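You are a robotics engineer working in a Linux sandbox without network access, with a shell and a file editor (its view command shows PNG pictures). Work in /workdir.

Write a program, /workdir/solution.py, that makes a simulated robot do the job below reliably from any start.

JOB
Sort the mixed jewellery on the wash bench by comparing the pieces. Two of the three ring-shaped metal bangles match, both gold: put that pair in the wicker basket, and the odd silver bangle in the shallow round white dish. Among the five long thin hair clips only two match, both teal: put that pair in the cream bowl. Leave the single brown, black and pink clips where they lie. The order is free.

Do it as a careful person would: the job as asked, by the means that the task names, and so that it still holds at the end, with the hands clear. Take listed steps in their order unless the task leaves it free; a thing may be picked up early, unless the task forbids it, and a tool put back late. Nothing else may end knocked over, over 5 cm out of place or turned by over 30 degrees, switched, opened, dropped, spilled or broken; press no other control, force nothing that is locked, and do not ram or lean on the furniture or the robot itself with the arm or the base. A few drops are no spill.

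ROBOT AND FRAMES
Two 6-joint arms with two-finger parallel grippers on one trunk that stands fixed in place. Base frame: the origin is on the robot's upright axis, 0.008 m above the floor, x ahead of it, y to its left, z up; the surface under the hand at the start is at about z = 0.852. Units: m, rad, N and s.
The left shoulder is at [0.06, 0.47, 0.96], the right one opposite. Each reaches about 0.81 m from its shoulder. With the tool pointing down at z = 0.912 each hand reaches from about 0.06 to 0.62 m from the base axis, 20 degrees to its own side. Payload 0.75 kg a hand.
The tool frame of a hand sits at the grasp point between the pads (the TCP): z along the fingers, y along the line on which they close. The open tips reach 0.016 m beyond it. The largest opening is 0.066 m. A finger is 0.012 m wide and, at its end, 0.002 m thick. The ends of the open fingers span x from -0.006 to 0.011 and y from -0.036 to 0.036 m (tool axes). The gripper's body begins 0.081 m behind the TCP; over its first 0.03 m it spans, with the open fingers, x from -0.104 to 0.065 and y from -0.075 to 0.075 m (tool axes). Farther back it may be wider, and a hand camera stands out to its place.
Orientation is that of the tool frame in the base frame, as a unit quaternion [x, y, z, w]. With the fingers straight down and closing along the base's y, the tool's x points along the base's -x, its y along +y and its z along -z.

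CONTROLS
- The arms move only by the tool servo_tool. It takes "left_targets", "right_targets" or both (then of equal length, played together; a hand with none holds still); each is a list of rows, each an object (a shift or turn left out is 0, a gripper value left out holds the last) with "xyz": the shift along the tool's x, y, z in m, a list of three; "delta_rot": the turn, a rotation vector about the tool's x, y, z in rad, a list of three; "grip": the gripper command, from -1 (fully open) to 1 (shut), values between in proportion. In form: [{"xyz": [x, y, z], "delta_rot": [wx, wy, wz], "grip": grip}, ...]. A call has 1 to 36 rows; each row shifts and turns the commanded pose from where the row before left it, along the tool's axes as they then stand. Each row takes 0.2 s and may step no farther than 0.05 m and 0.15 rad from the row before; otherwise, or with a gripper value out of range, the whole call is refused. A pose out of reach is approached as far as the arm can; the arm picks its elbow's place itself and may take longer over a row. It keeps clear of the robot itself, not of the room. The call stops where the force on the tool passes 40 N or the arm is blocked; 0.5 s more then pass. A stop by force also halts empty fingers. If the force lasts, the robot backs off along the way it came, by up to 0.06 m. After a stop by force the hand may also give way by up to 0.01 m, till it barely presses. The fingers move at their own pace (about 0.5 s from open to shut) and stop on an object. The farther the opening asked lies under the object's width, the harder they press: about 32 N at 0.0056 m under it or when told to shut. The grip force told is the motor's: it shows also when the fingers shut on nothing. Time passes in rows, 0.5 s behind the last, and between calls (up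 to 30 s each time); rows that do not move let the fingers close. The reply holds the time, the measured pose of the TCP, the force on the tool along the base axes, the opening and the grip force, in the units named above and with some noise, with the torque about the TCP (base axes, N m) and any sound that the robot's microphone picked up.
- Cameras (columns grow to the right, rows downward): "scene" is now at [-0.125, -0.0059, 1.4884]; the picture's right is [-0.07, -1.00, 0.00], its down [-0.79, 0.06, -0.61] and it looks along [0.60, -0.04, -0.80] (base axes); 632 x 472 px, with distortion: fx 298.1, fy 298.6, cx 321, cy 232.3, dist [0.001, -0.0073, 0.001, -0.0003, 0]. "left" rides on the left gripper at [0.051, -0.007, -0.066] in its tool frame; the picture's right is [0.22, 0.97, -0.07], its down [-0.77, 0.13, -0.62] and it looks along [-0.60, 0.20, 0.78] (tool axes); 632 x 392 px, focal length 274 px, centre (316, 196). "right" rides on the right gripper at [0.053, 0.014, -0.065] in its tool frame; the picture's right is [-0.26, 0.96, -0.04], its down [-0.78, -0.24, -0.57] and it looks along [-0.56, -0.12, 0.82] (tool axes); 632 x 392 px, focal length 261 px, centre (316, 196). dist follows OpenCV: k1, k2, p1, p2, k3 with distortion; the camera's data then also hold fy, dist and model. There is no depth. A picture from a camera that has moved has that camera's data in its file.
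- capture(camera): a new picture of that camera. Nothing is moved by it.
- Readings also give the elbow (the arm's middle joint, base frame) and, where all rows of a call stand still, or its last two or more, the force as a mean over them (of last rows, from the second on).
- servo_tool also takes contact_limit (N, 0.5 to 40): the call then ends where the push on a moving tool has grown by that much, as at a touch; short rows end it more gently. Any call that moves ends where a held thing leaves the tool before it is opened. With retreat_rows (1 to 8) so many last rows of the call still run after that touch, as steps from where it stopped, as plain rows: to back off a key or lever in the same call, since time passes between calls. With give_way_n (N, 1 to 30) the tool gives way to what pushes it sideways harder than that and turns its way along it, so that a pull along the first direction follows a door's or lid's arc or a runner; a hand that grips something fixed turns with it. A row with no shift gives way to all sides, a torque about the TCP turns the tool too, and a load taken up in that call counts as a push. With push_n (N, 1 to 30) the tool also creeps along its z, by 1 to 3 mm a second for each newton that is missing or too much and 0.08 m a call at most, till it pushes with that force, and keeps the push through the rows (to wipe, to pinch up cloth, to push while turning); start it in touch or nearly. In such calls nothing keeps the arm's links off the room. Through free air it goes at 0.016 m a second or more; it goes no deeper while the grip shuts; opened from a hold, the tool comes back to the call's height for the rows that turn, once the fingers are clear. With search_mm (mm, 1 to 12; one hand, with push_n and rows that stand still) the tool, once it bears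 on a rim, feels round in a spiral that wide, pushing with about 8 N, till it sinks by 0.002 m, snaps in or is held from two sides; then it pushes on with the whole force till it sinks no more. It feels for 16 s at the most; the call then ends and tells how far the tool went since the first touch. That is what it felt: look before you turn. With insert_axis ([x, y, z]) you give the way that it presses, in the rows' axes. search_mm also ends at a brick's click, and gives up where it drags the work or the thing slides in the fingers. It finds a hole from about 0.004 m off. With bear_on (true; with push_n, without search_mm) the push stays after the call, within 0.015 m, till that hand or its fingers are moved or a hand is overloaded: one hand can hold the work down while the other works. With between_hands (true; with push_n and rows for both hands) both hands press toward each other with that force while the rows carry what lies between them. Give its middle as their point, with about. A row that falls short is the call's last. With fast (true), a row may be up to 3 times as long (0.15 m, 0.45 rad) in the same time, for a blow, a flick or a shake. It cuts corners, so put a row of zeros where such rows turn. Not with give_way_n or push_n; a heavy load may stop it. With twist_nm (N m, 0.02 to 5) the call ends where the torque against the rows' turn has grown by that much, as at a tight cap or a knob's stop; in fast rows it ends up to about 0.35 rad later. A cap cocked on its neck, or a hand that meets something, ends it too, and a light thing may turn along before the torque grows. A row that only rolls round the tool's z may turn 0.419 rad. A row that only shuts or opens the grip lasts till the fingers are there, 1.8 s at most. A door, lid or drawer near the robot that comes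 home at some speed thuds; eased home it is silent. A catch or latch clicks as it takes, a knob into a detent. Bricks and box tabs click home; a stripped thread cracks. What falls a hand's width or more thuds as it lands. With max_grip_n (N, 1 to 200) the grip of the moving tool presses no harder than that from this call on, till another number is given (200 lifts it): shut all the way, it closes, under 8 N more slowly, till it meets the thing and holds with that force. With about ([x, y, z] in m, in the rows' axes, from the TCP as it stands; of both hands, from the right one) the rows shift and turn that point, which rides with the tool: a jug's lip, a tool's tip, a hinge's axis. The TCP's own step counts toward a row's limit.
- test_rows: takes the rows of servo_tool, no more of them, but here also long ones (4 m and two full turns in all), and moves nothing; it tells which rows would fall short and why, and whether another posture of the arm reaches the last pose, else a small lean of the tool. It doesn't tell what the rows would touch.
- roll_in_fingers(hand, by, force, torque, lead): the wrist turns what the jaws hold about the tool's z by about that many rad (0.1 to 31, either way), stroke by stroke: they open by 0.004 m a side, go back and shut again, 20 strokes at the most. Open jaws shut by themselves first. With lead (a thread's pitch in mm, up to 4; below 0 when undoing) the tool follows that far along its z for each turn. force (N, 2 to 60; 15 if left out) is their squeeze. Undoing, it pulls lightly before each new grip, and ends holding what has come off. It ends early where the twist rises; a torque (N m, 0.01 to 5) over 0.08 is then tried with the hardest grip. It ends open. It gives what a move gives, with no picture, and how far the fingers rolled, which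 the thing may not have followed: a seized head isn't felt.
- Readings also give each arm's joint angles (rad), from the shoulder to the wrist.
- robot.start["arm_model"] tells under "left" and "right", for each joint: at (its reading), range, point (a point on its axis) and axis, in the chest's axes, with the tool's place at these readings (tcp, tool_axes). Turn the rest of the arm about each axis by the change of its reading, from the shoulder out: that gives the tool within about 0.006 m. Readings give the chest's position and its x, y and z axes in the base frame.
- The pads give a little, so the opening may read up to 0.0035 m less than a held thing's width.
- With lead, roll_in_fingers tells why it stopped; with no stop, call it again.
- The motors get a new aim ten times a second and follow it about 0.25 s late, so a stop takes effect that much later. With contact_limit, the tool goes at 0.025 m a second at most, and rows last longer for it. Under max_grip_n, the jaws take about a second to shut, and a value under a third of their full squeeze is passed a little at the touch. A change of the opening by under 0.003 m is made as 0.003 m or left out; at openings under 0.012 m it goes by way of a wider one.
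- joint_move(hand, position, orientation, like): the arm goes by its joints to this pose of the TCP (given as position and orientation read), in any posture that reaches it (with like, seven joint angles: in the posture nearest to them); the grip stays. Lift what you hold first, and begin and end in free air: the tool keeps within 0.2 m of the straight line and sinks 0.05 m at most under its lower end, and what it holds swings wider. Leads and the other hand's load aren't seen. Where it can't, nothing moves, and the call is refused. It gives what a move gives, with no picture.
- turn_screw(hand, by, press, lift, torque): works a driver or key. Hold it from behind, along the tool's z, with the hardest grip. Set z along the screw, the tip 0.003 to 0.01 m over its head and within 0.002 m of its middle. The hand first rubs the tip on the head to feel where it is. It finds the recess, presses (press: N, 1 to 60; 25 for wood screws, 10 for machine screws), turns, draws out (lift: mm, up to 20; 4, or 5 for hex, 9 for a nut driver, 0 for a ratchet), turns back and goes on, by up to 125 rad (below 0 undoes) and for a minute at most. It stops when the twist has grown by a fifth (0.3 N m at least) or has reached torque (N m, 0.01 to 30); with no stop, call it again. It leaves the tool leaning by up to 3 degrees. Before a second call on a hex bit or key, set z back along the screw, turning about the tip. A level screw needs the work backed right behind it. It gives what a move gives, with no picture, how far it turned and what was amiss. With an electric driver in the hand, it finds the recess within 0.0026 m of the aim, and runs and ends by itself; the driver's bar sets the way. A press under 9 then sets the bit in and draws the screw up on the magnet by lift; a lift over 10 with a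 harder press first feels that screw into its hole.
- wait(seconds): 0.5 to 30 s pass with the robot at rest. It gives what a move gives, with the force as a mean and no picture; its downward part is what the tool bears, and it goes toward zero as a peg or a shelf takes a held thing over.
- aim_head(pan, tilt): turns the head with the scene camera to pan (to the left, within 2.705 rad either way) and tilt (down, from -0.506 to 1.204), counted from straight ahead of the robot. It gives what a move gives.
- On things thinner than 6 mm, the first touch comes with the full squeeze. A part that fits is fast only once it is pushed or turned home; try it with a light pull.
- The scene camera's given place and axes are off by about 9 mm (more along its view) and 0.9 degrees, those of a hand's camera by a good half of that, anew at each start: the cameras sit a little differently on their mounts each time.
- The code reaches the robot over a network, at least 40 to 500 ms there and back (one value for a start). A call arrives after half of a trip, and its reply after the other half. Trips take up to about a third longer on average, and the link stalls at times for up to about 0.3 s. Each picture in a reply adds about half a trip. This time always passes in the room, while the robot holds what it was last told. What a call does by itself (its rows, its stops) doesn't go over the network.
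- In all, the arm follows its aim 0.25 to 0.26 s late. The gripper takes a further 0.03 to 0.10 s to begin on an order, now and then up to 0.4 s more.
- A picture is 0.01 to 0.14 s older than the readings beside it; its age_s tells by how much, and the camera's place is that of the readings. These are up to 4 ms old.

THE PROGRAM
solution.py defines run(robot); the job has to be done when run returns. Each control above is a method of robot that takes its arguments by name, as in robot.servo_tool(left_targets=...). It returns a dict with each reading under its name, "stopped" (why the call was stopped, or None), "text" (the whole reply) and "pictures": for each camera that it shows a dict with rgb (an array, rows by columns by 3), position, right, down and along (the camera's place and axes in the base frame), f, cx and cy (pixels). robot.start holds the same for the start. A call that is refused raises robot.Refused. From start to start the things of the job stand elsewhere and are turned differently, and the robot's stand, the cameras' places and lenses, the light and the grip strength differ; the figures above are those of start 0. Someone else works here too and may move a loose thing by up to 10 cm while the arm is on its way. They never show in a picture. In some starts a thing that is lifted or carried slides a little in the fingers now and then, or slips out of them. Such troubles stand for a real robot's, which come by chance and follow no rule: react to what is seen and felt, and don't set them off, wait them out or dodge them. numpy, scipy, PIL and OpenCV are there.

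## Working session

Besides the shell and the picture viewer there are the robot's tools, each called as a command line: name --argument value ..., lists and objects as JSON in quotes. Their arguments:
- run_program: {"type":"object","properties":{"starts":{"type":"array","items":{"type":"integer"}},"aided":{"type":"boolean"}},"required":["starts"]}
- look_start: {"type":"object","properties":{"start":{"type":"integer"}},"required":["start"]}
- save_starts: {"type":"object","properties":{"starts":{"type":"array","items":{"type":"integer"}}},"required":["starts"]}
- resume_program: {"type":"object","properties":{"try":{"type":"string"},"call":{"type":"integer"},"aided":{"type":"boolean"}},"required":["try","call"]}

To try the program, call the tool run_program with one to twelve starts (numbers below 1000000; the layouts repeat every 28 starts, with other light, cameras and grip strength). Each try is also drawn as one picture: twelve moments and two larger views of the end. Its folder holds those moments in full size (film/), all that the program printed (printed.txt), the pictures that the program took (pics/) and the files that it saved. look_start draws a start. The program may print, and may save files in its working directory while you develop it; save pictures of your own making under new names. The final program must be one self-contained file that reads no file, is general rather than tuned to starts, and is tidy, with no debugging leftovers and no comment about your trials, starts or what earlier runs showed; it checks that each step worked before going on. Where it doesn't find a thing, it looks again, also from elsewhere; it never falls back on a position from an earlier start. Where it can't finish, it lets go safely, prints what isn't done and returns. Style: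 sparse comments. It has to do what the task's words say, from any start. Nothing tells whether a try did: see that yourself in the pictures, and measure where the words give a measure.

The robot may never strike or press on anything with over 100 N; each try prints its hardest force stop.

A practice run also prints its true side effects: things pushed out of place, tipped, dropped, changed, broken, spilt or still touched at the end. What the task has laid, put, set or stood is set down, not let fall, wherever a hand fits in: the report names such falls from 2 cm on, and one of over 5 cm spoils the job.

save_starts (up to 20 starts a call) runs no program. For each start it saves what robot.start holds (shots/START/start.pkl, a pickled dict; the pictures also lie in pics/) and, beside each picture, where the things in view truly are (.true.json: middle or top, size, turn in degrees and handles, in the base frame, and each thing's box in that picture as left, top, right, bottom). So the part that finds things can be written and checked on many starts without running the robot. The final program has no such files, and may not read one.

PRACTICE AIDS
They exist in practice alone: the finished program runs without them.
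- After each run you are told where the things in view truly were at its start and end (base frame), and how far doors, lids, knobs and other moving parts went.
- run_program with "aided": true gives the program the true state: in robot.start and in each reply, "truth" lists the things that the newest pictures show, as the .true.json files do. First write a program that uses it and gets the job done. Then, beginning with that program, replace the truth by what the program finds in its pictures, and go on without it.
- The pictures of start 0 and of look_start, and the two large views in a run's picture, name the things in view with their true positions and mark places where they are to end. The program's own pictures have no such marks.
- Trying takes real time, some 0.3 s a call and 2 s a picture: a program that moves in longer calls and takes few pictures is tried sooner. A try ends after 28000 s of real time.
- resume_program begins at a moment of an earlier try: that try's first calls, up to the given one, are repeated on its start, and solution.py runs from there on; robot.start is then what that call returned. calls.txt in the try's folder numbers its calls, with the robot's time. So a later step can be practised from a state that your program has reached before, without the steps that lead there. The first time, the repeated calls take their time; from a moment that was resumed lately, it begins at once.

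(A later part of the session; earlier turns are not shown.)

View /workdir/dev/m0.png

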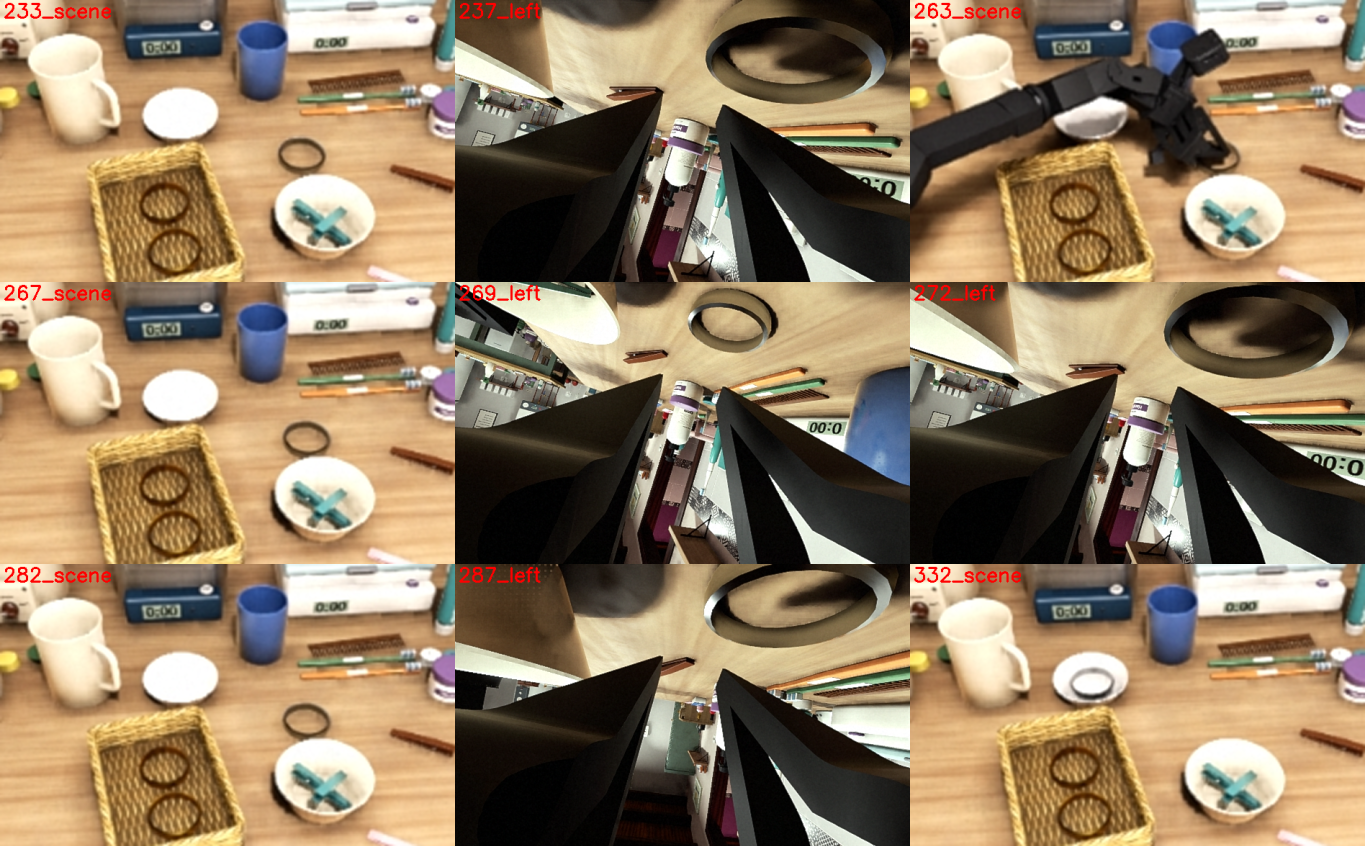

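run_program --starts '[220,221,222,223,224,225,226,227,228]'

```text
start 220: the program ran to its end; ended at 246 s after 238 calls; force stops 0; side effects: none; picture: runs/041_start220/film.png
truly, at the start (base frame, m): bangle middle [0.469, 0.383, 0.866], turned 161.0 degrees; guest basket top [0.395, 0.167, 0.867], turned -11.0 degrees; bangle middle [0.309, 0.351, 0.866], turned 162.0 degrees; hair clip middle [0.481, -0.18, 0.862], turned 91.0 degrees; salts bowl top [0.406, -0.028, 0.865], turned 0.0 degrees; hair clip middle [0.4, -0.16, 0.862], turned -160.0 degrees; bangle middle [0.526, -0.03, 0.866], turned -59.0 degrees; spare soap dish top [0.59, 0.141, 0.865], turned -98.0 degrees; hair clip middle [0.381, -0.226, 0.862], turned 40.0 degrees; hair clip middle [0.409, 0.493, 0.862], turned 127.0 degrees; hair clip middle [0.319, -0.029, 0.862], turned -109.0 degrees; hair clip jaw middle [0.32, -0.026, 0.869], turned to -0.0 degrees (shut 0.0, open 19.0); guest basket middle [0.395, 0.167, 0.887], turned -11.0 degrees; salts bowl middle [0.406, -0.028, 0.886], turned 0.0 degrees; hair clip jaw middle [0.403, -0.159, 0.869], turned to -0.0 degrees (shut 0.0, open 19.0); hair clip jaw middle [0.379, -0.228, 0.869], turned to -0.0 degrees (shut 0.0, open 19.0)
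truly, at the end (base frame, m): bangle middle [0.356, 0.184, 0.873], turned -142.0 degrees; guest basket top [0.395, 0.167, 0.867], turned -11.0 degrees; bangle middle [0.447, 0.164, 0.873], turned 144.0 degrees; hair clip middle [0.389, -0.023, 0.895], turned 79.0 degrees; salts bowl top [0.4, -0.026, 0.865], turned -4.0 degrees; bangle middle [0.591, 0.14, 0.871], turned -80.0 degrees; spare soap dish top [0.59, 0.141, 0.865], turned -98.0 degrees; hair clip middle [0.381, -0.226, 0.862], turned 40.0 degrees; hair clip middle [0.409, 0.493, 0.862], turned 127.0 degrees; hair clip middle [0.319, -0.029, 0.862], turned -109.0 degrees; hair clip jaw middle [0.41, 0.491, 0.869], turned to -0.0 degrees (shut 0.0, open 19.0); hair clip jaw middle [0.379, -0.228, 0.869], turned to -0.0 degrees (shut 0.0, open 19.0); hand lotion pump middle [0.594, -0.391, 1.027], slid to -0.0 (shut 0.0, open 0.013); monday lid middle [0.532, -0.519, 0.878], turned to -0.0 degrees (shut 0.0, open 120.0); tuesday lid middle [0.532, -0.54, 0.878], turned to -0.0 degrees (shut 0.0, open 120.0); wooden spatula middle [0.537, 0.488, 0.862], turned -87.0 degrees
truly, parts that move: hair clip jaw turns from 0 (shut) to 19 (open) degrees: -0 at the start, -0 to -0 on the way, -0 at the end; hair clip jaw turns from 0 (shut) to 19 (open) degrees: -0 at the start, -0 to -0 on the way, -0 at the end; hair clip jaw turns from 0 (shut) to 19 (open) degrees: -0 at the start, -0 to -0 on the way, -0 at the end; hair clip jaw turns from 0 (shut) to 19 (open) degrees: -0 at the start, -0 to -0 on the way, -0 at the end; hand lotion pump slides from 0 (shut) to 13 (open) mm: -0 at the start, -0 to -0 on the way, -0 at the end; monday lid turns from 0 (shut) to 120 (open) degrees: -0 at the start, -0 to -0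 on the way, -0 at the end; tuesday lid turns from 0 (shut) to 120 (open) degrees: -0 at the start, -0 to -0 on the way, -0 at the end; hair clip jaw turns from 0 (shut) to 19 (open) degrees: -0 at the start, -0 to -0 on the way, -0 at the end
All five pieces are sorted.

start 221: the program ran to its end; ended at 341 s after 261 calls; force stops 0; side effects: none; picture: runs/041_start221/film.png
truly, at the start (base frame, m): bangle middle [0.508, 0.327, 0.866], turned -50.0 degrees; guest basket top [0.378, 0.022, 0.866], turned 174.0 degrees; bangle middle [0.492, 0.186, 0.866], turned 64.0 degrees; hair clip middle [0.45, -0.275, 0.862], turned -32.0 degrees; salts bowl top [0.394, -0.163, 0.865], turned -82.0 degrees; hair clip middle [0.293, -0.293, 0.862], turned 76.0 degrees; bangle middle [0.532, -0.218, 0.866], turned -97.0 degrees; spare soap dish top [0.597, -0.048, 0.865], turned -96.0 degrees; hair clip middle [0.358, -0.513, 0.862], turned -161.0 degrees; hair clip middle [0.384, 0.397, 0.862], turned 19.0 degrees; hair clip middle [0.317, -0.17, 0.862], turned -99.0 degrees; hair clip jaw middle [0.318, -0.167, 0.869], turned to -0.0 degrees (shut 0.0, open 19.0); salts bowl middle [0.394, -0.163, 0.887], turned -82.0 degrees; guest basket middle [0.378, 0.022, 0.884], turned 174.0 degrees; hair clip jaw middle [0.292, -0.296, 0.869], turned to -0.0 degrees (shut 0.0, open 19.0); hair clip jaw middle [0.448, -0.273, 0.869], turned to -0.0 degrees (shut 0.0, open 19.0)
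truly, at the end (base frame, m): bangle middle [0.329, 0.009, 0.872], turned -98.0 degrees; guest basket top [0.377, 0.022, 0.866], turned 174.0 degrees; bangle middle [0.409, 0.014, 0.872], turned 59.0 degrees; hair clip middle [0.388, -0.17, 0.898], turned -44.0 degrees; salts bowl top [0.394, -0.163, 0.865], turned -82.0 degrees; hair clip middle [0.395, -0.163, 0.886], turned 47.0 degrees; bangle middle [0.599, -0.051, 0.871], turned -82.0 degrees; spare soap dish top [0.597, -0.048, 0.865], turned -96.0 degrees; hair clip middle [0.358, -0.513, 0.862], turned -161.0 degrees; hair clip middle [0.384, 0.397, 0.862], turned 19.0 degrees; hair clip middle [0.317, -0.17, 0.862], turned -99.0 degrees; hair clip jaw middle [0.381, 0.396, 0.869], turned to -0.0 degrees (shut 0.0, open 19.0); hair clip jaw middle [0.361, -0.512, 0.869], turned to -0.0 degrees (shut 0.0, open 19.0); pot lid middle [0.551, -0.393, 0.904], turned -95.0 degrees; hair clip jaw middle [0.386, -0.167, 0.906], turned to -0.0 degrees (shut 0.0, open 19.0); hair clip jaw middle [0.318, -0.167, 0.869], turned to -0.0 degrees (shut 0.0, open 19.0)
truly, parts that move: hair clip jaw turns from 0 (shut) to 19 (open) degrees: -0 at the start, -0 to -0 on the way, -0 at the end; hair clip jaw turns from 0 (shut) to 19 (open) degrees: -0 at the start, -0 to -0 on the way, -0 at the end; hair clip jaw turns from 0 (shut) to 19 (open) degrees: -0 at the start, -0 to -0 on the way, -0 at the end; hair clip jaw turns from 0 (shut) to 19 (open) degrees: -0 at the start, -0 to -0 on the way, -0 at the end; hair clip jaw turns from 0 (shut) to 19 (open) degrees: -0 at the start, -0 to -0 on the way, -0 at the end; hair clip jaw turns from 0 (shut) to 19 (open) degrees: -0 at the start, -0 to -0 on the way, -0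 at the end; soap blanks drawer slides from 0 (shut) to 328 (open) mm: 0 at the start, 0 to 0 on the way, 0 at the end; hand lotion pump slides from 0 (shut) to 13 (open) mm: -0 at the start, -0 to -0 on the way, -0 at the end
All five pieces are sorted.

start 222: the program ran to its end; ended at 289 s after 253 calls; force stops 0; side effects: none; picture: runs/041_start222/film.png
truly, at the start (base frame, m): bangle middle [0.499, 0.38, 0.867], turned 178.0 degrees; guest basket top [0.444, 0.202, 0.867], turned -6.0 degrees; bangle middle [0.386, 0.372, 0.867], turned 0.0 degrees; hair clip middle [0.494, -0.14, 0.862], turned -75.0 degrees; salts bowl top [0.436, -0.01, 0.866], turned -83.0 degrees; hair clip middle [0.325, -0.211, 0.862], turned 25.0 degrees; bangle middle [0.559, 0.003, 0.867], turned 81.0 degrees; spare soap dish top [0.626, 0.147, 0.865], turned -98.0 degrees; hair clip middle [0.42, -0.162, 0.862], turned 147.0 degrees; hair clip middle [0.516, 0.47, 0.862], turned 47.0 degrees; hair clip middle [0.313, 0.014, 0.862], turned 118.0 degrees; hair clip jaw middle [0.314, 0.012, 0.87], turned to -0.0 degrees (shut 0.0, open 19.0); salts bowl middle [0.436, -0.01, 0.888], turned -83.0 degrees; hair clip jaw middle [0.323, -0.212, 0.87], turned to -0.0 degrees (shut 0.0, open 19.0); hair clip jaw middle [0.423, -0.164, 0.87], turned to -0.0 degrees (shut 0.0, open 19.0); hair clip jaw middle [0.493, -0.137, 0.87], turned to -0.0 degrees (shut 0.0, open 19.0)
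truly, at the end (base frame, m): bangle middle [0.492, 0.205, 0.873], turned -177.0 degrees; guest basket top [0.442, 0.2, 0.867], turned -6.0 degrees; bangle middle [0.409, 0.191, 0.873], turned -42.0 degrees; hair clip middle [0.429, -0.014, 0.893], turned -84.0 degrees; salts bowl top [0.436, -0.01, 0.866], turned -83.0 degrees; bangle middle [0.625, 0.144, 0.872], turned 94.0 degrees; spare soap dish top [0.626, 0.147, 0.865], turned -98.0 degrees; hair clip middle [0.42, -0.162, 0.862], turned 147.0 degrees; hair clip middle [0.516, 0.47, 0.862], turned 47.0 degrees; hair clip middle [0.313, 0.014, 0.862], turned 118.0 degrees; hair clip jaw middle [0.514, 0.468, 0.87], turned to -0.0 degrees (shut 0.0, open 19.0); monday lid middle [0.525, -0.503, 0.878], turned to -0.0 degrees (shut 0.0, open 120.0); tuesday lid middle [0.524, -0.523, 0.878], turned to -0.0 degrees (shut 0.0, open 120.0); wednesday lid middle [0.522, -0.544, 0.878], turned to -0.0 degrees (shut 0.0, open 120.0); thursday lid middle [0.521, -0.565, 0.878], turned to -0.0 degrees (shut 0.0, open 120.0); hand lotion pump middle [0.6, -0.381, 1.027], slid to -0.0 (shut 0.0, open 0.013)
truly, parts that move: hair clip jaw turns from 0 (shut) to 19 (open) degrees: -0 at the start, -0 to -0 on the way, -0 at the end; hair clip jaw turns from 0 (shut) to 19 (open) degrees: -0 at the start, -0 to -0 on the way, -0 at the end; hair clip jaw turns from 0 (shut) to 19 (open) degrees: -0 at the start, -0 to -0 on the way, -0 at the end; hair clip jaw turns from 0 (shut) to 19 (open) degrees: -0 at the start, -0 to -0 on the way, -0 at the end; hair clip jaw turns from 0 (shut) to 19 (open) degrees: -0 at the start, -0 to -0 on the way, -0 at the end; wednesday lid turns from 0 (shut) to 120 (open) degrees: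 -0 at the start, -0 to -0 on the way, -0 at the end; hand lotion pump slides from 0 (shut) to 13 (open) mm: -0 at the start, -0 to -0 on the way, -0 at the end; thursday lid turns from 0 (shut) to 120 (open) degrees: -0 at the start, -0 to -0 on the way, -0 at the end
All five pieces are sorted.

start 223: the program ran to its end; ended at 318 s after 258 calls; force stops 0; side effects: none; picture: runs/041_start223/film.png
truly, at the start (base frame, m): bangle middle [0.449, 0.235, 0.866], turned -171.0 degrees; guest basket top [0.359, 0.041, 0.866], turned -179.0 degrees; bangle middle [0.311, 0.236, 0.866], turned -62.0 degrees; hair clip middle [0.428, -0.273, 0.862], turned 52.0 degrees; salts bowl top [0.355, -0.143, 0.865], turned 170.0 degrees; hair clip middle [0.249, -0.188, 0.862], turned -94.0 degrees; bangle middle [0.479, -0.116, 0.866], turned -100.0 degrees; spare soap dish top [0.555, 0.076, 0.864], turned -103.0 degrees; hair clip middle [0.344, -0.39, 0.862], turned -58.0 degrees; hair clip middle [0.342, 0.457, 0.862], turned 86.0 degrees; hair clip middle [0.271, -0.093, 0.862], turned -94.0 degrees; hair clip jaw middle [0.271, -0.09, 0.869], turned to -0.0 degrees (shut 0.0, open 19.0); salts bowl middle [0.355, -0.143, 0.887], turned 170.0 degrees; hair clip jaw middle [0.249, -0.185, 0.869], turned to -0.0 degrees (shut 0.0, open 19.0); guest basket middle [0.359, 0.041, 0.885], turned -179.0 degrees; hair clip jaw middle [0.426, -0.276, 0.869], turned to -0.0 degrees (shut 0.0, open 19.0)
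truly, at the end (base frame, m): bangle middle [0.405, 0.061, 0.872], turned -141.0 degrees; guest basket top [0.359, 0.041, 0.866], turned -179.0 degrees; bangle middle [0.329, 0.048, 0.872], turned -95.0 degrees; hair clip middle [0.347, -0.138, 0.893], turned 19.0 degrees; salts bowl top [0.351, -0.15, 0.865], turned 166.0 degrees; hair clip middle [0.347, -0.154, 0.882], turned -122.0 degrees; bangle middle [0.554, 0.073, 0.871], turned -111.0 degrees; spare soap dish top [0.555, 0.076, 0.864], turned -103.0 degrees; hair clip middle [0.344, -0.39, 0.862], turned -58.0 degrees; hair clip middle [0.342, 0.457, 0.862], turned 86.0 degrees; hair clip middle [0.271, -0.093, 0.862], turned -94.0 degrees; hair clip jaw middle [0.342, 0.454, 0.869], turned to -0.0 degrees (shut 0.0, open 19.0); hair clip jaw middle [0.343, -0.388, 0.869], turned to -0.0 degrees (shut 0.0, open 19.0); hand lotion pump middle [0.557, -0.471, 1.027], slid to -0.0 (shut 0.0, open 0.013); pot lid middle [0.512, -0.31, 0.901], turned -94.0 degrees; hand lotion bottle middle [0.557, -0.463, 0.93], turned -4.0 degrees
truly, parts that move: hair clip jaw turns from 0 (shut) to 19 (open) degrees: -0 at the start, -0 to -0 on the way, -0 at the end; hair clip jaw turns from 0 (shut) to 19 (open) degrees: -0 at the start, -0 to -0 on the way, -0 at the end; hair clip jaw turns from 0 (shut) to 19 (open) degrees: -0 at the start, -0 to -0 on the way, -0 at the end; hair clip jaw turns from 0 (shut) to 19 (open) degrees: -0 at the start, -0 to -0 on the way, -0 at the end; hair clip jaw turns from 0 (shut) to 19 (open) degrees: -0 at the start, -0 to -0 on the way, -0 at the end; hand lotion pump slides from 0 (shut) to 13 (open) mm: -0 at the start, -0 to -0 on the way, -0 at the end; soap blanks drawer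 slides from 0 (shut) to 328 (open) mm: 0 at the start, 0 to 0 on the way, 0 at the end; hair clip jaw turns from 0 (shut) to 19 (open) degrees: -0 at the start, -0 to -0 on the way, -0 at the end
All five pieces are sorted.

start 224: the program ran to its end; ended at 357 s after 255 calls; force stops 0; side effects: none; picture: runs/041_start224/film.png
truly, at the start (base frame, m): bangle middle [0.42, 0.227, 0.858], turned -9.0 degrees; guest basket top [0.344, 0.047, 0.858], turned -176.0 degrees; bangle middle [0.292, 0.182, 0.858], turned -50.0 degrees; hair clip middle [0.316, -0.321, 0.854], turned -97.0 degrees; salts bowl top [0.332, -0.147, 0.857], turned 28.0 degrees; hair clip middle [0.388, -0.324, 0.854], turned -82.0 degrees; bangle middle [0.479, -0.177, 0.858], turned 92.0 degrees; spare soap dish top [0.528, -0.011, 0.857], turned -82.0 degrees; hair clip middle [0.241, -0.313, 0.854], turned 177.0 degrees; hair clip middle [0.483, 0.365, 0.854], turned -79.0 degrees; hair clip middle [0.247, -0.218, 0.854], turned 112.0 degrees; guest basket middle [0.344, 0.047, 0.877], turned -176.0 degrees; salts bowl middle [0.332, -0.147, 0.879], turned 28.0 degrees; hair clip jaw middle [0.317, -0.318, 0.861], turned to -0.0 degrees (shut 0.0, open 19.0); hair clip jaw middle [0.388, -0.321, 0.861], turned to -0.0 degrees (shut 0.0, open 19.0); hair clip jaw middle [0.248, -0.221, 0.861], turned to -0.0 degrees (shut 0.0, open 19.0)
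truly, at the end (base frame, m): bangle middle [0.39, 0.041, 0.864], turned -6.0 degrees; guest basket top [0.344, 0.047, 0.858], turned -176.0 degrees; bangle middle [0.306, 0.036, 0.864], turned -61.0 degrees; hair clip middle [0.335, -0.158, 0.873], turned -73.0 degrees; salts bowl top [0.333, -0.153, 0.857], turned 31.0 degrees; hair clip middle [0.334, -0.153, 0.884], turned -72.0 degrees; bangle middle [0.524, -0.012, 0.863], turned 163.0 degrees; spare soap dish top [0.528, -0.011, 0.857], turned -82.0 degrees; hair clip middle [0.241, -0.313, 0.854], turned 177.0 degrees; hair clip middle [0.483, 0.365, 0.854], turned -79.0 degrees; hair clip middle [0.247, -0.218, 0.854], turned 112.0 degrees; hair clip jaw middle [0.244, -0.313, 0.861], turned to -0.0 degrees (shut 0.0, open 19.0); hand lotion pump middle [0.545, -0.53, 1.019], slid to -0.0 (shut 0.0, open 0.013); pot lid middle [0.499, -0.369, 0.896], turned -93.0 degrees; hair clip jaw middle [0.248, -0.221, 0.861], turned to -0.0 degrees (shut 0.0, open 19.0); hair clip jaw middle [0.483, 0.368, 0.861], turned to -0.0 degrees (shut 0.0, open 19.0)
truly, parts that move: hair clip jaw turns from 0 (shut) to 19 (open) degrees: -0 at the start, -0 to -0 on the way, -0 at the end; hair clip jaw turns from 0 (shut) to 19 (open) degrees: -0 at the start, -0 to -0 on the way, -0 at the end; hair clip jaw turns from 0 (shut) to 19 (open) degrees: -0 at the start, -0 to -0 on the way, -0 at the end; hair clip jaw turns from 0 (shut) to 19 (open) degrees: -0 at the start, -0 to -0 on the way, -0 at the end; hand lotion pump slides from 0 (shut) to 13 (open) mm: -0 at the start, -0 to -0 on the way, -0 at the end; hair clip jaw turns from 0 (shut) to 19 (open) degrees: -0 at the start, -0 to -0 on the way, -0 at the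 end; soap blanks drawer slides from 0 (shut) to 328 (open) mm: 0 at the start, 0 to 0 on the way, 0 at the end; hair clip jaw turns from 0 (shut) to 19 (open) degrees: -0 at the start, -0 to -0 on the way, -0 at the end
All five pieces are sorted.

start 225: the program ran to its end; ended at 268 s after 243 calls; force stops 0; side effects: none; picture: runs/041_start225/film.png
truly, at the start (base frame, m): bangle middle [0.411, 0.268, 0.863], turned 8.0 degrees; guest basket top [0.385, 0.043, 0.863], turned -9.0 degrees; bangle middle [0.314, 0.286, 0.863], turned -37.0 degrees; hair clip middle [0.44, -0.303, 0.859], turned 74.0 degrees; salts bowl top [0.364, -0.139, 0.862], turned -132.0 degrees; hair clip middle [0.257, -0.292, 0.859], turned -80.0 degrees; bangle middle [0.526, -0.114, 0.863], turned 15.0 degrees; spare soap dish top [0.593, 0.031, 0.861], turned -158.0 degrees; hair clip middle [0.351, -0.369, 0.859], turned 91.0 degrees; hair clip middle [0.393, 0.328, 0.859], turned -15.0 degrees; hair clip middle [0.279, -0.17, 0.859], turned -100.0 degrees; guest basket middle [0.385, 0.043, 0.883], turned -9.0 degrees; hair clip jaw middle [0.279, -0.168, 0.866], turned to -0.0 degrees (shut 0.0, open 19.0); salts bowl middle [0.364, -0.139, 0.883], turned -132.0 degrees; hair clip jaw middle [0.256, -0.289, 0.866], turned to -0.0 degrees (shut 0.0, open 19.0); hair clip jaw middle [0.44, -0.306, 0.866], turned to -0.0 degrees (shut 0.0, open 19.0)
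truly, at the end (base frame, m): bangle middle [0.35, 0.059, 0.869], turned 36.0 degrees; guest basket top [0.385, 0.043, 0.863], turned -9.0 degrees; bangle middle [0.425, 0.037, 0.869], turned -76.0 degrees; hair clip middle [0.373, -0.142, 0.894], turned 42.0 degrees; salts bowl top [0.367, -0.141, 0.862], turned -132.0 degrees; hair clip middle [0.368, -0.143, 0.882], turned -47.0 degrees; bangle middle [0.59, 0.031, 0.868], turned -22.0 degrees; spare soap dish top [0.593, 0.031, 0.861], turned -158.0 degrees; hair clip middle [0.351, -0.369, 0.859], turned 91.0 degrees; hair clip middle [0.393, 0.328, 0.859], turned -15.0 degrees; hair clip middle [0.279, -0.17, 0.859], turned -100.0 degrees; hair clip jaw middle [0.351, -0.372, 0.866], turned to -0.0 degrees (shut 0.0, open 19.0); hair clip jaw middle [0.391, 0.329, 0.866], turned to -0.0 degrees (shut 0.0, open 19.0); hand lotion pump middle [0.571, -0.522, 1.024], slid to -0.0 (shut 0.0, open 0.013); pot lid middle [0.523, -0.362, 0.899], turned -92.0 degrees; hand balm pot middle [0.523, -0.362, 0.879], turned -92.0 degrees
truly, parts that move: hair clip jaw turns from 0 (shut) to 19 (open) degrees: -0 at the start, -0 to -0 on the way, -0 at the end; hair clip jaw turns from 0 (shut) to 19 (open) degrees: -0 at the start, -0 to -0 on the way, -0 at the end; hair clip jaw turns from 0 (shut) to 19 (open) degrees: -0 at the start, -0 to -0 on the way, -0 at the end; hair clip jaw turns from 0 (shut) to 19 (open) degrees: -0 at the start, -0 to -0 on the way, -0 at the end; hair clip jaw turns from 0 (shut) to 19 (open) degrees: -0 at the start, -0 to -0 on the way, -0 at the end; hand lotion pump slides from 0 (shut) to 13 (open) mm: -0 at the start, -0 to -0 on the way, -0 at the end; soap blanks drawer slides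 from 0 (shut) to 328 (open) mm: 0 at the start, 0 to 0 on the way, 0 at the end; hair clip jaw turns from 0 (shut) to 19 (open) degrees: -0 at the start, -0 to -0 on the way, -0 at the end
All five pieces are sorted.

start 226: the program ran to its end; ended at 278 s after 251 calls; force stops 0; side effects: none; picture: runs/041_start226/film.png
truly, at the start (base frame, m): bangle middle [0.46, 0.237, 0.866], turned -171.0 degrees; guest basket top [0.368, 0.079, 0.866], turned 176.0 degrees; bangle middle [0.369, 0.275, 0.866], turned -99.0 degrees; hair clip middle [0.31, -0.36, 0.862], turned -144.0 degrees; salts bowl top [0.363, -0.142, 0.865], turned 163.0 degrees; hair clip middle [0.373, -0.238, 0.862], turned -15.0 degrees; bangle middle [0.5, -0.196, 0.866], turned -159.0 degrees; spare soap dish top [0.579, -0.021, 0.864], turned -92.0 degrees; hair clip middle [0.267, -0.47, 0.862], turned 86.0 degrees; hair clip middle [0.32, 0.365, 0.862], turned 95.0 degrees; hair clip middle [0.284, -0.203, 0.862], turned -85.0 degrees; salts bowl middle [0.363, -0.142, 0.886], turned 163.0 degrees; hair clip jaw middle [0.283, -0.2, 0.869], turned to -0.0 degrees (shut 0.0, open 19.0); guest basket middle [0.368, 0.079, 0.886], turned 176.0 degrees; hair clip jaw middle [0.371, -0.237, 0.869], turned to -0.0 degrees (shut 0.0, open 19.0); hair clip jaw middle [0.312, -0.358, 0.869], turned to -0.0 degrees (shut 0.0, open 19.0)
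truly, at the end (base frame, m): bangle middle [0.328, 0.094, 0.872], turned -116.0 degrees; guest basket top [0.368, 0.079, 0.866], turned 176.0 degrees; bangle middle [0.412, 0.084, 0.872], turned -125.0 degrees; hair clip middle [0.364, -0.145, 0.88], turned -124.0 degrees; salts bowl top [0.367, -0.141, 0.865], turned 157.0 degrees; hair clip middle [0.367, -0.148, 0.892], turned -1.0 degrees; bangle middle [0.576, -0.023, 0.871], turned 164.0 degrees; spare soap dish top [0.579, -0.021, 0.864], turned -92.0 degrees; hair clip middle [0.267, -0.47, 0.862], turned 86.0 degrees; hair clip middle [0.32, 0.365, 0.862], turned 95.0 degrees; hair clip middle [0.284, -0.203, 0.862], turned -85.0 degrees; hair clip jaw middle [0.267, -0.472, 0.869], turned to -0.0 degrees (shut 0.0, open 19.0); hair clip jaw middle [0.32, 0.363, 0.869], turned to -0.0 degrees (shut 0.0, open 19.0); hand lotion pump middle [0.553, -0.539, 1.027], slid to -0.0 (shut 0.0, open 0.013); pot lid middle [0.512, -0.377, 0.904], turned -95.0 degrees; hair clip jaw middle [0.283, -0.2, 0.869], turned to -0.0 degrees (shut 0.0, open 19.0)
truly, parts that move: hair clip jaw turns from 0 (shut) to 19 (open) degrees: -0 at the start, -0 to -0 on the way, -0 at the end; hair clip jaw turns from 0 (shut) to 19 (open) degrees: -0 at the start, -0 to -0 on the way, -0 at the end; hair clip jaw turns from 0 (shut) to 19 (open) degrees: -0 at the start, -0 to -0 on the way, -0 at the end; hair clip jaw turns from 0 (shut) to 19 (open) degrees: -0 at the start, -0 to -0 on the way, -0 at the end; hair clip jaw turns from 0 (shut) to 19 (open) degrees: -0 at the start, -0 to -0 on the way, -0 at the end; hand lotion pump slides from 0 (shut) to 13 (open) mm: -0 at the start, -0 to -0 on the way, -0 at the end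; soap blanks drawer slides from 0 (shut) to 328 (open) mm: 0 at the start, 0 to 0 on the way, 0 at the end; hair clip jaw turns from 0 (shut) to 19 (open) degrees: -0 at the start, -0 to -0 on the way, -0 at the end
All five pieces are sorted.

start 227: the program ran to its end; ended at 248 s after 257 calls; force stops 0; side effects: none; picture: runs/041_start227/film.png
truly, at the start (base frame, m): bangle middle [0.445, 0.311, 0.868], turned 2.0 degrees; guest basket top [0.374, 0.116, 0.869], turned -1.0 degrees; bangle middle [0.297, 0.365, 0.868], turned 86.0 degrees; hair clip middle [0.403, -0.204, 0.864], turned -83.0 degrees; salts bowl top [0.362, -0.073, 0.867], turned -99.0 degrees; hair clip middle [0.347, -0.16, 0.864], turned 12.0 degrees; bangle middle [0.496, -0.092, 0.868], turned -165.0 degrees; spare soap dish top [0.571, 0.06, 0.867], turned -89.0 degrees; hair clip middle [0.31, -0.306, 0.864], turned -176.0 degrees; hair clip middle [0.365, 0.393, 0.864], turned 80.0 degrees; hair clip middle [0.285, -0.047, 0.864], turned 88.0 degrees; hair clip jaw middle [0.285, -0.05, 0.872], turned to -0.0 degrees (shut 0.0, open 19.0); salts bowl middle [0.362, -0.073, 0.889], turned -99.0 degrees; guest basket middle [0.374, 0.116, 0.888], turned -1.0 degrees; hair clip jaw middle [0.344, -0.161, 0.872], turned to -0.0 degrees (shut 0.0, open 19.0); hair clip jaw middle [0.402, -0.201, 0.872], turned to -0.0 degrees (shut 0.0, open 19.0)
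truly, at the end (base frame, m): bangle middle [0.332, 0.109, 0.875], turned -27.0 degrees; guest basket top [0.374, 0.116, 0.869], turned -1.0 degrees; bangle middle [0.421, 0.124, 0.875], turned 48.0 degrees; hair clip middle [0.364, -0.076, 0.888], turned -75.0 degrees; hair clip middle [0.36, -0.059, 0.899], turned 15.0 degrees; bangle middle [0.575, 0.06, 0.873], turned -159.0 degrees; spare soap dish top [0.572, 0.06, 0.867], turned -89.0 degrees; hair clip middle [0.31, -0.306, 0.864], turned -176.0 degrees; hair clip middle [0.365, 0.393, 0.864], turned 80.0 degrees; hair clip middle [0.285, -0.047, 0.864], turned 88.0 degrees; hair clip jaw middle [0.364, 0.39, 0.872], turned to -0.0 degrees (shut 0.0, open 19.0); hair clip jaw middle [0.313, -0.306, 0.872], turned to -0.0 degrees (shut 0.0, open 19.0); hand lotion pump middle [0.581, -0.441, 1.029], slid to -0.0 (shut 0.0, open 0.013); wooden spatula middle [0.526, 0.439, 0.864], turned -87.0 degrees; monday lid middle [0.519, -0.567, 0.881], turned to -0.0 degrees (shut 0.0, open 120.0); tuesday lid middle [0.519, -0.589, 0.881], turned to -0.0 degrees (shut 0.0, open 120.0)
truly, parts that move: hair clip jaw turns from 0 (shut) to 19 (open) degrees: -0 at the start, -0 to -0 on the way, -0 at the end; hair clip jaw turns from 0 (shut) to 19 (open) degrees: -0 at the start, -0 to -0 on the way, -0 at the end; hair clip jaw turns from 0 (shut) to 19 (open) degrees: -0 at the start, -0 to -0 on the way, -0 at the end; hair clip jaw turns from 0 (shut) to 19 (open) degrees: -0 at the start, -0 to -0 on the way, -0 at the end; hair clip jaw turns from 0 (shut) to 19 (open) degrees: -0 at the start, -0 to -0 on the way, -0 at the end; hand lotion pump slides from 0 (shut) to 13 (open) mm: -0 at the start, -0 to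 -0 on the way, -0 at the end; monday lid turns from 0 (shut) to 120 (open) degrees: -0 at the start, -0 to -0 on the way, -0 at the end; soap blanks drawer slides from 0 (shut) to 328 (open) mm: 0 at the start, 0 to 0 on the way, 0 at the end
All five pieces are sorted.

start 228: the program ran to its end; ended at 269 s after 266 calls; force stops 0; side effects: none; picture: runs/041_start228/film.png
truly, at the start (base frame, m): bangle middle [0.431, 0.2, 0.87], turned 80.0 degrees; guest basket top [0.38, 0.046, 0.87], turned -10.0 degrees; bangle middle [0.326, 0.241, 0.87], turned -45.0 degrees; hair clip middle [0.445, -0.354, 0.866], turned -55.0 degrees; salts bowl top [0.366, -0.155, 0.869], turned 74.0 degrees; hair clip middle [0.338, -0.295, 0.866], turned 139.0 degrees; bangle middle [0.508, -0.15, 0.87], turned 36.0 degrees; spare soap dish top [0.569, -0.01, 0.869], turned -78.0 degrees; hair clip middle [0.323, -0.349, 0.866], turned 30.0 degrees; hair clip middle [0.441, 0.372, 0.866], turned -71.0 degrees; hair clip middle [0.259, -0.181, 0.866], turned 90.0 degrees; salts bowl middle [0.366, -0.155, 0.89], turned 74.0 degrees; hair clip jaw middle [0.259, -0.184, 0.873], turned to -0.0 degrees (shut 0.0, open 19.0); guest basket middle [0.38, 0.046, 0.89], turned -10.0 degrees; hair clip jaw middle [0.34, -0.297, 0.873], turned to -0.0 degrees (shut 0.0, open 19.0); hair clip jaw middle [0.321, -0.351, 0.873], turned to -0.0 degrees (shut 0.0, open 19.0)
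truly, at the end (base frame, m): bangle middle [0.424, 0.028, 0.876], turned 53.0 degrees; guest basket top [0.381, 0.047, 0.87], turned -10.0 degrees; bangle middle [0.349, 0.039, 0.876], turned -54.0 degrees; hair clip middle [0.366, -0.158, 0.889], turned -62.0 degrees; salts bowl top [0.366, -0.156, 0.869], turned 74.0 degrees; hair clip middle [0.368, -0.159, 0.901], turned 118.0 degrees; bangle middle [0.57, -0.013, 0.875], turned 37.0 degrees; spare soap dish top [0.569, -0.01, 0.869], turned -78.0 degrees; hair clip middle [0.323, -0.349, 0.866], turned 30.0 degrees; hair clip middle [0.441, 0.372, 0.866], turned -71.0 degrees; hair clip middle [0.259, -0.181, 0.866], turned 90.0 degrees; hair clip jaw middle [0.321, -0.351, 0.873], turned to -0.0 degrees (shut 0.0, open 19.0); hair clip jaw middle [0.44, 0.374, 0.873], turned to -0.0 degrees (shut 0.0, open 19.0); pot lid middle [0.523, -0.368, 0.908], turned -92.0 degrees; hand lotion pump middle [0.572, -0.528, 1.031], slid to -0.0 (shut 0.0, open 0.013); hair clip jaw middle [0.259, -0.184, 0.873], turned to -0.0 degrees (shut 0.0, open 19.0)
truly, parts that move: hair clip jaw turns from 0 (shut) to 19 (open) degrees: -0 at the start, -0 to -0 on the way, -0 at the end; hair clip jaw turns from 0 (shut) to 19 (open) degrees: -0 at the start, -0 to -0 on the way, -0 at the end; hair clip jaw turns from 0 (shut) to 19 (open) degrees: -0 at the start, -0 to -0 on the way, -0 at the end; hair clip jaw turns from 0 (shut) to 19 (open) degrees: -0 at the start, -0 to -0 on the way, -0 at the end; hair clip jaw turns from 0 (shut) to 19 (open) degrees: -0 at the start, -0 to -0 on the way, -0 at the end; soap blanks drawer slides from 0 (shut) to 328 (open) mm: 0 at the start, 0 to 0 on the way, 0 at the end; hair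 clip jaw turns from 0 (shut) to 19 (open) degrees: -0 at the start, -0 to -0 on the way, -0 at the end; wax drawer slides from 0 (shut) to 328 (open) mm: 0 at the start, 0 to 0 on the way, 0 at the end
All five pieces are sorted.
```

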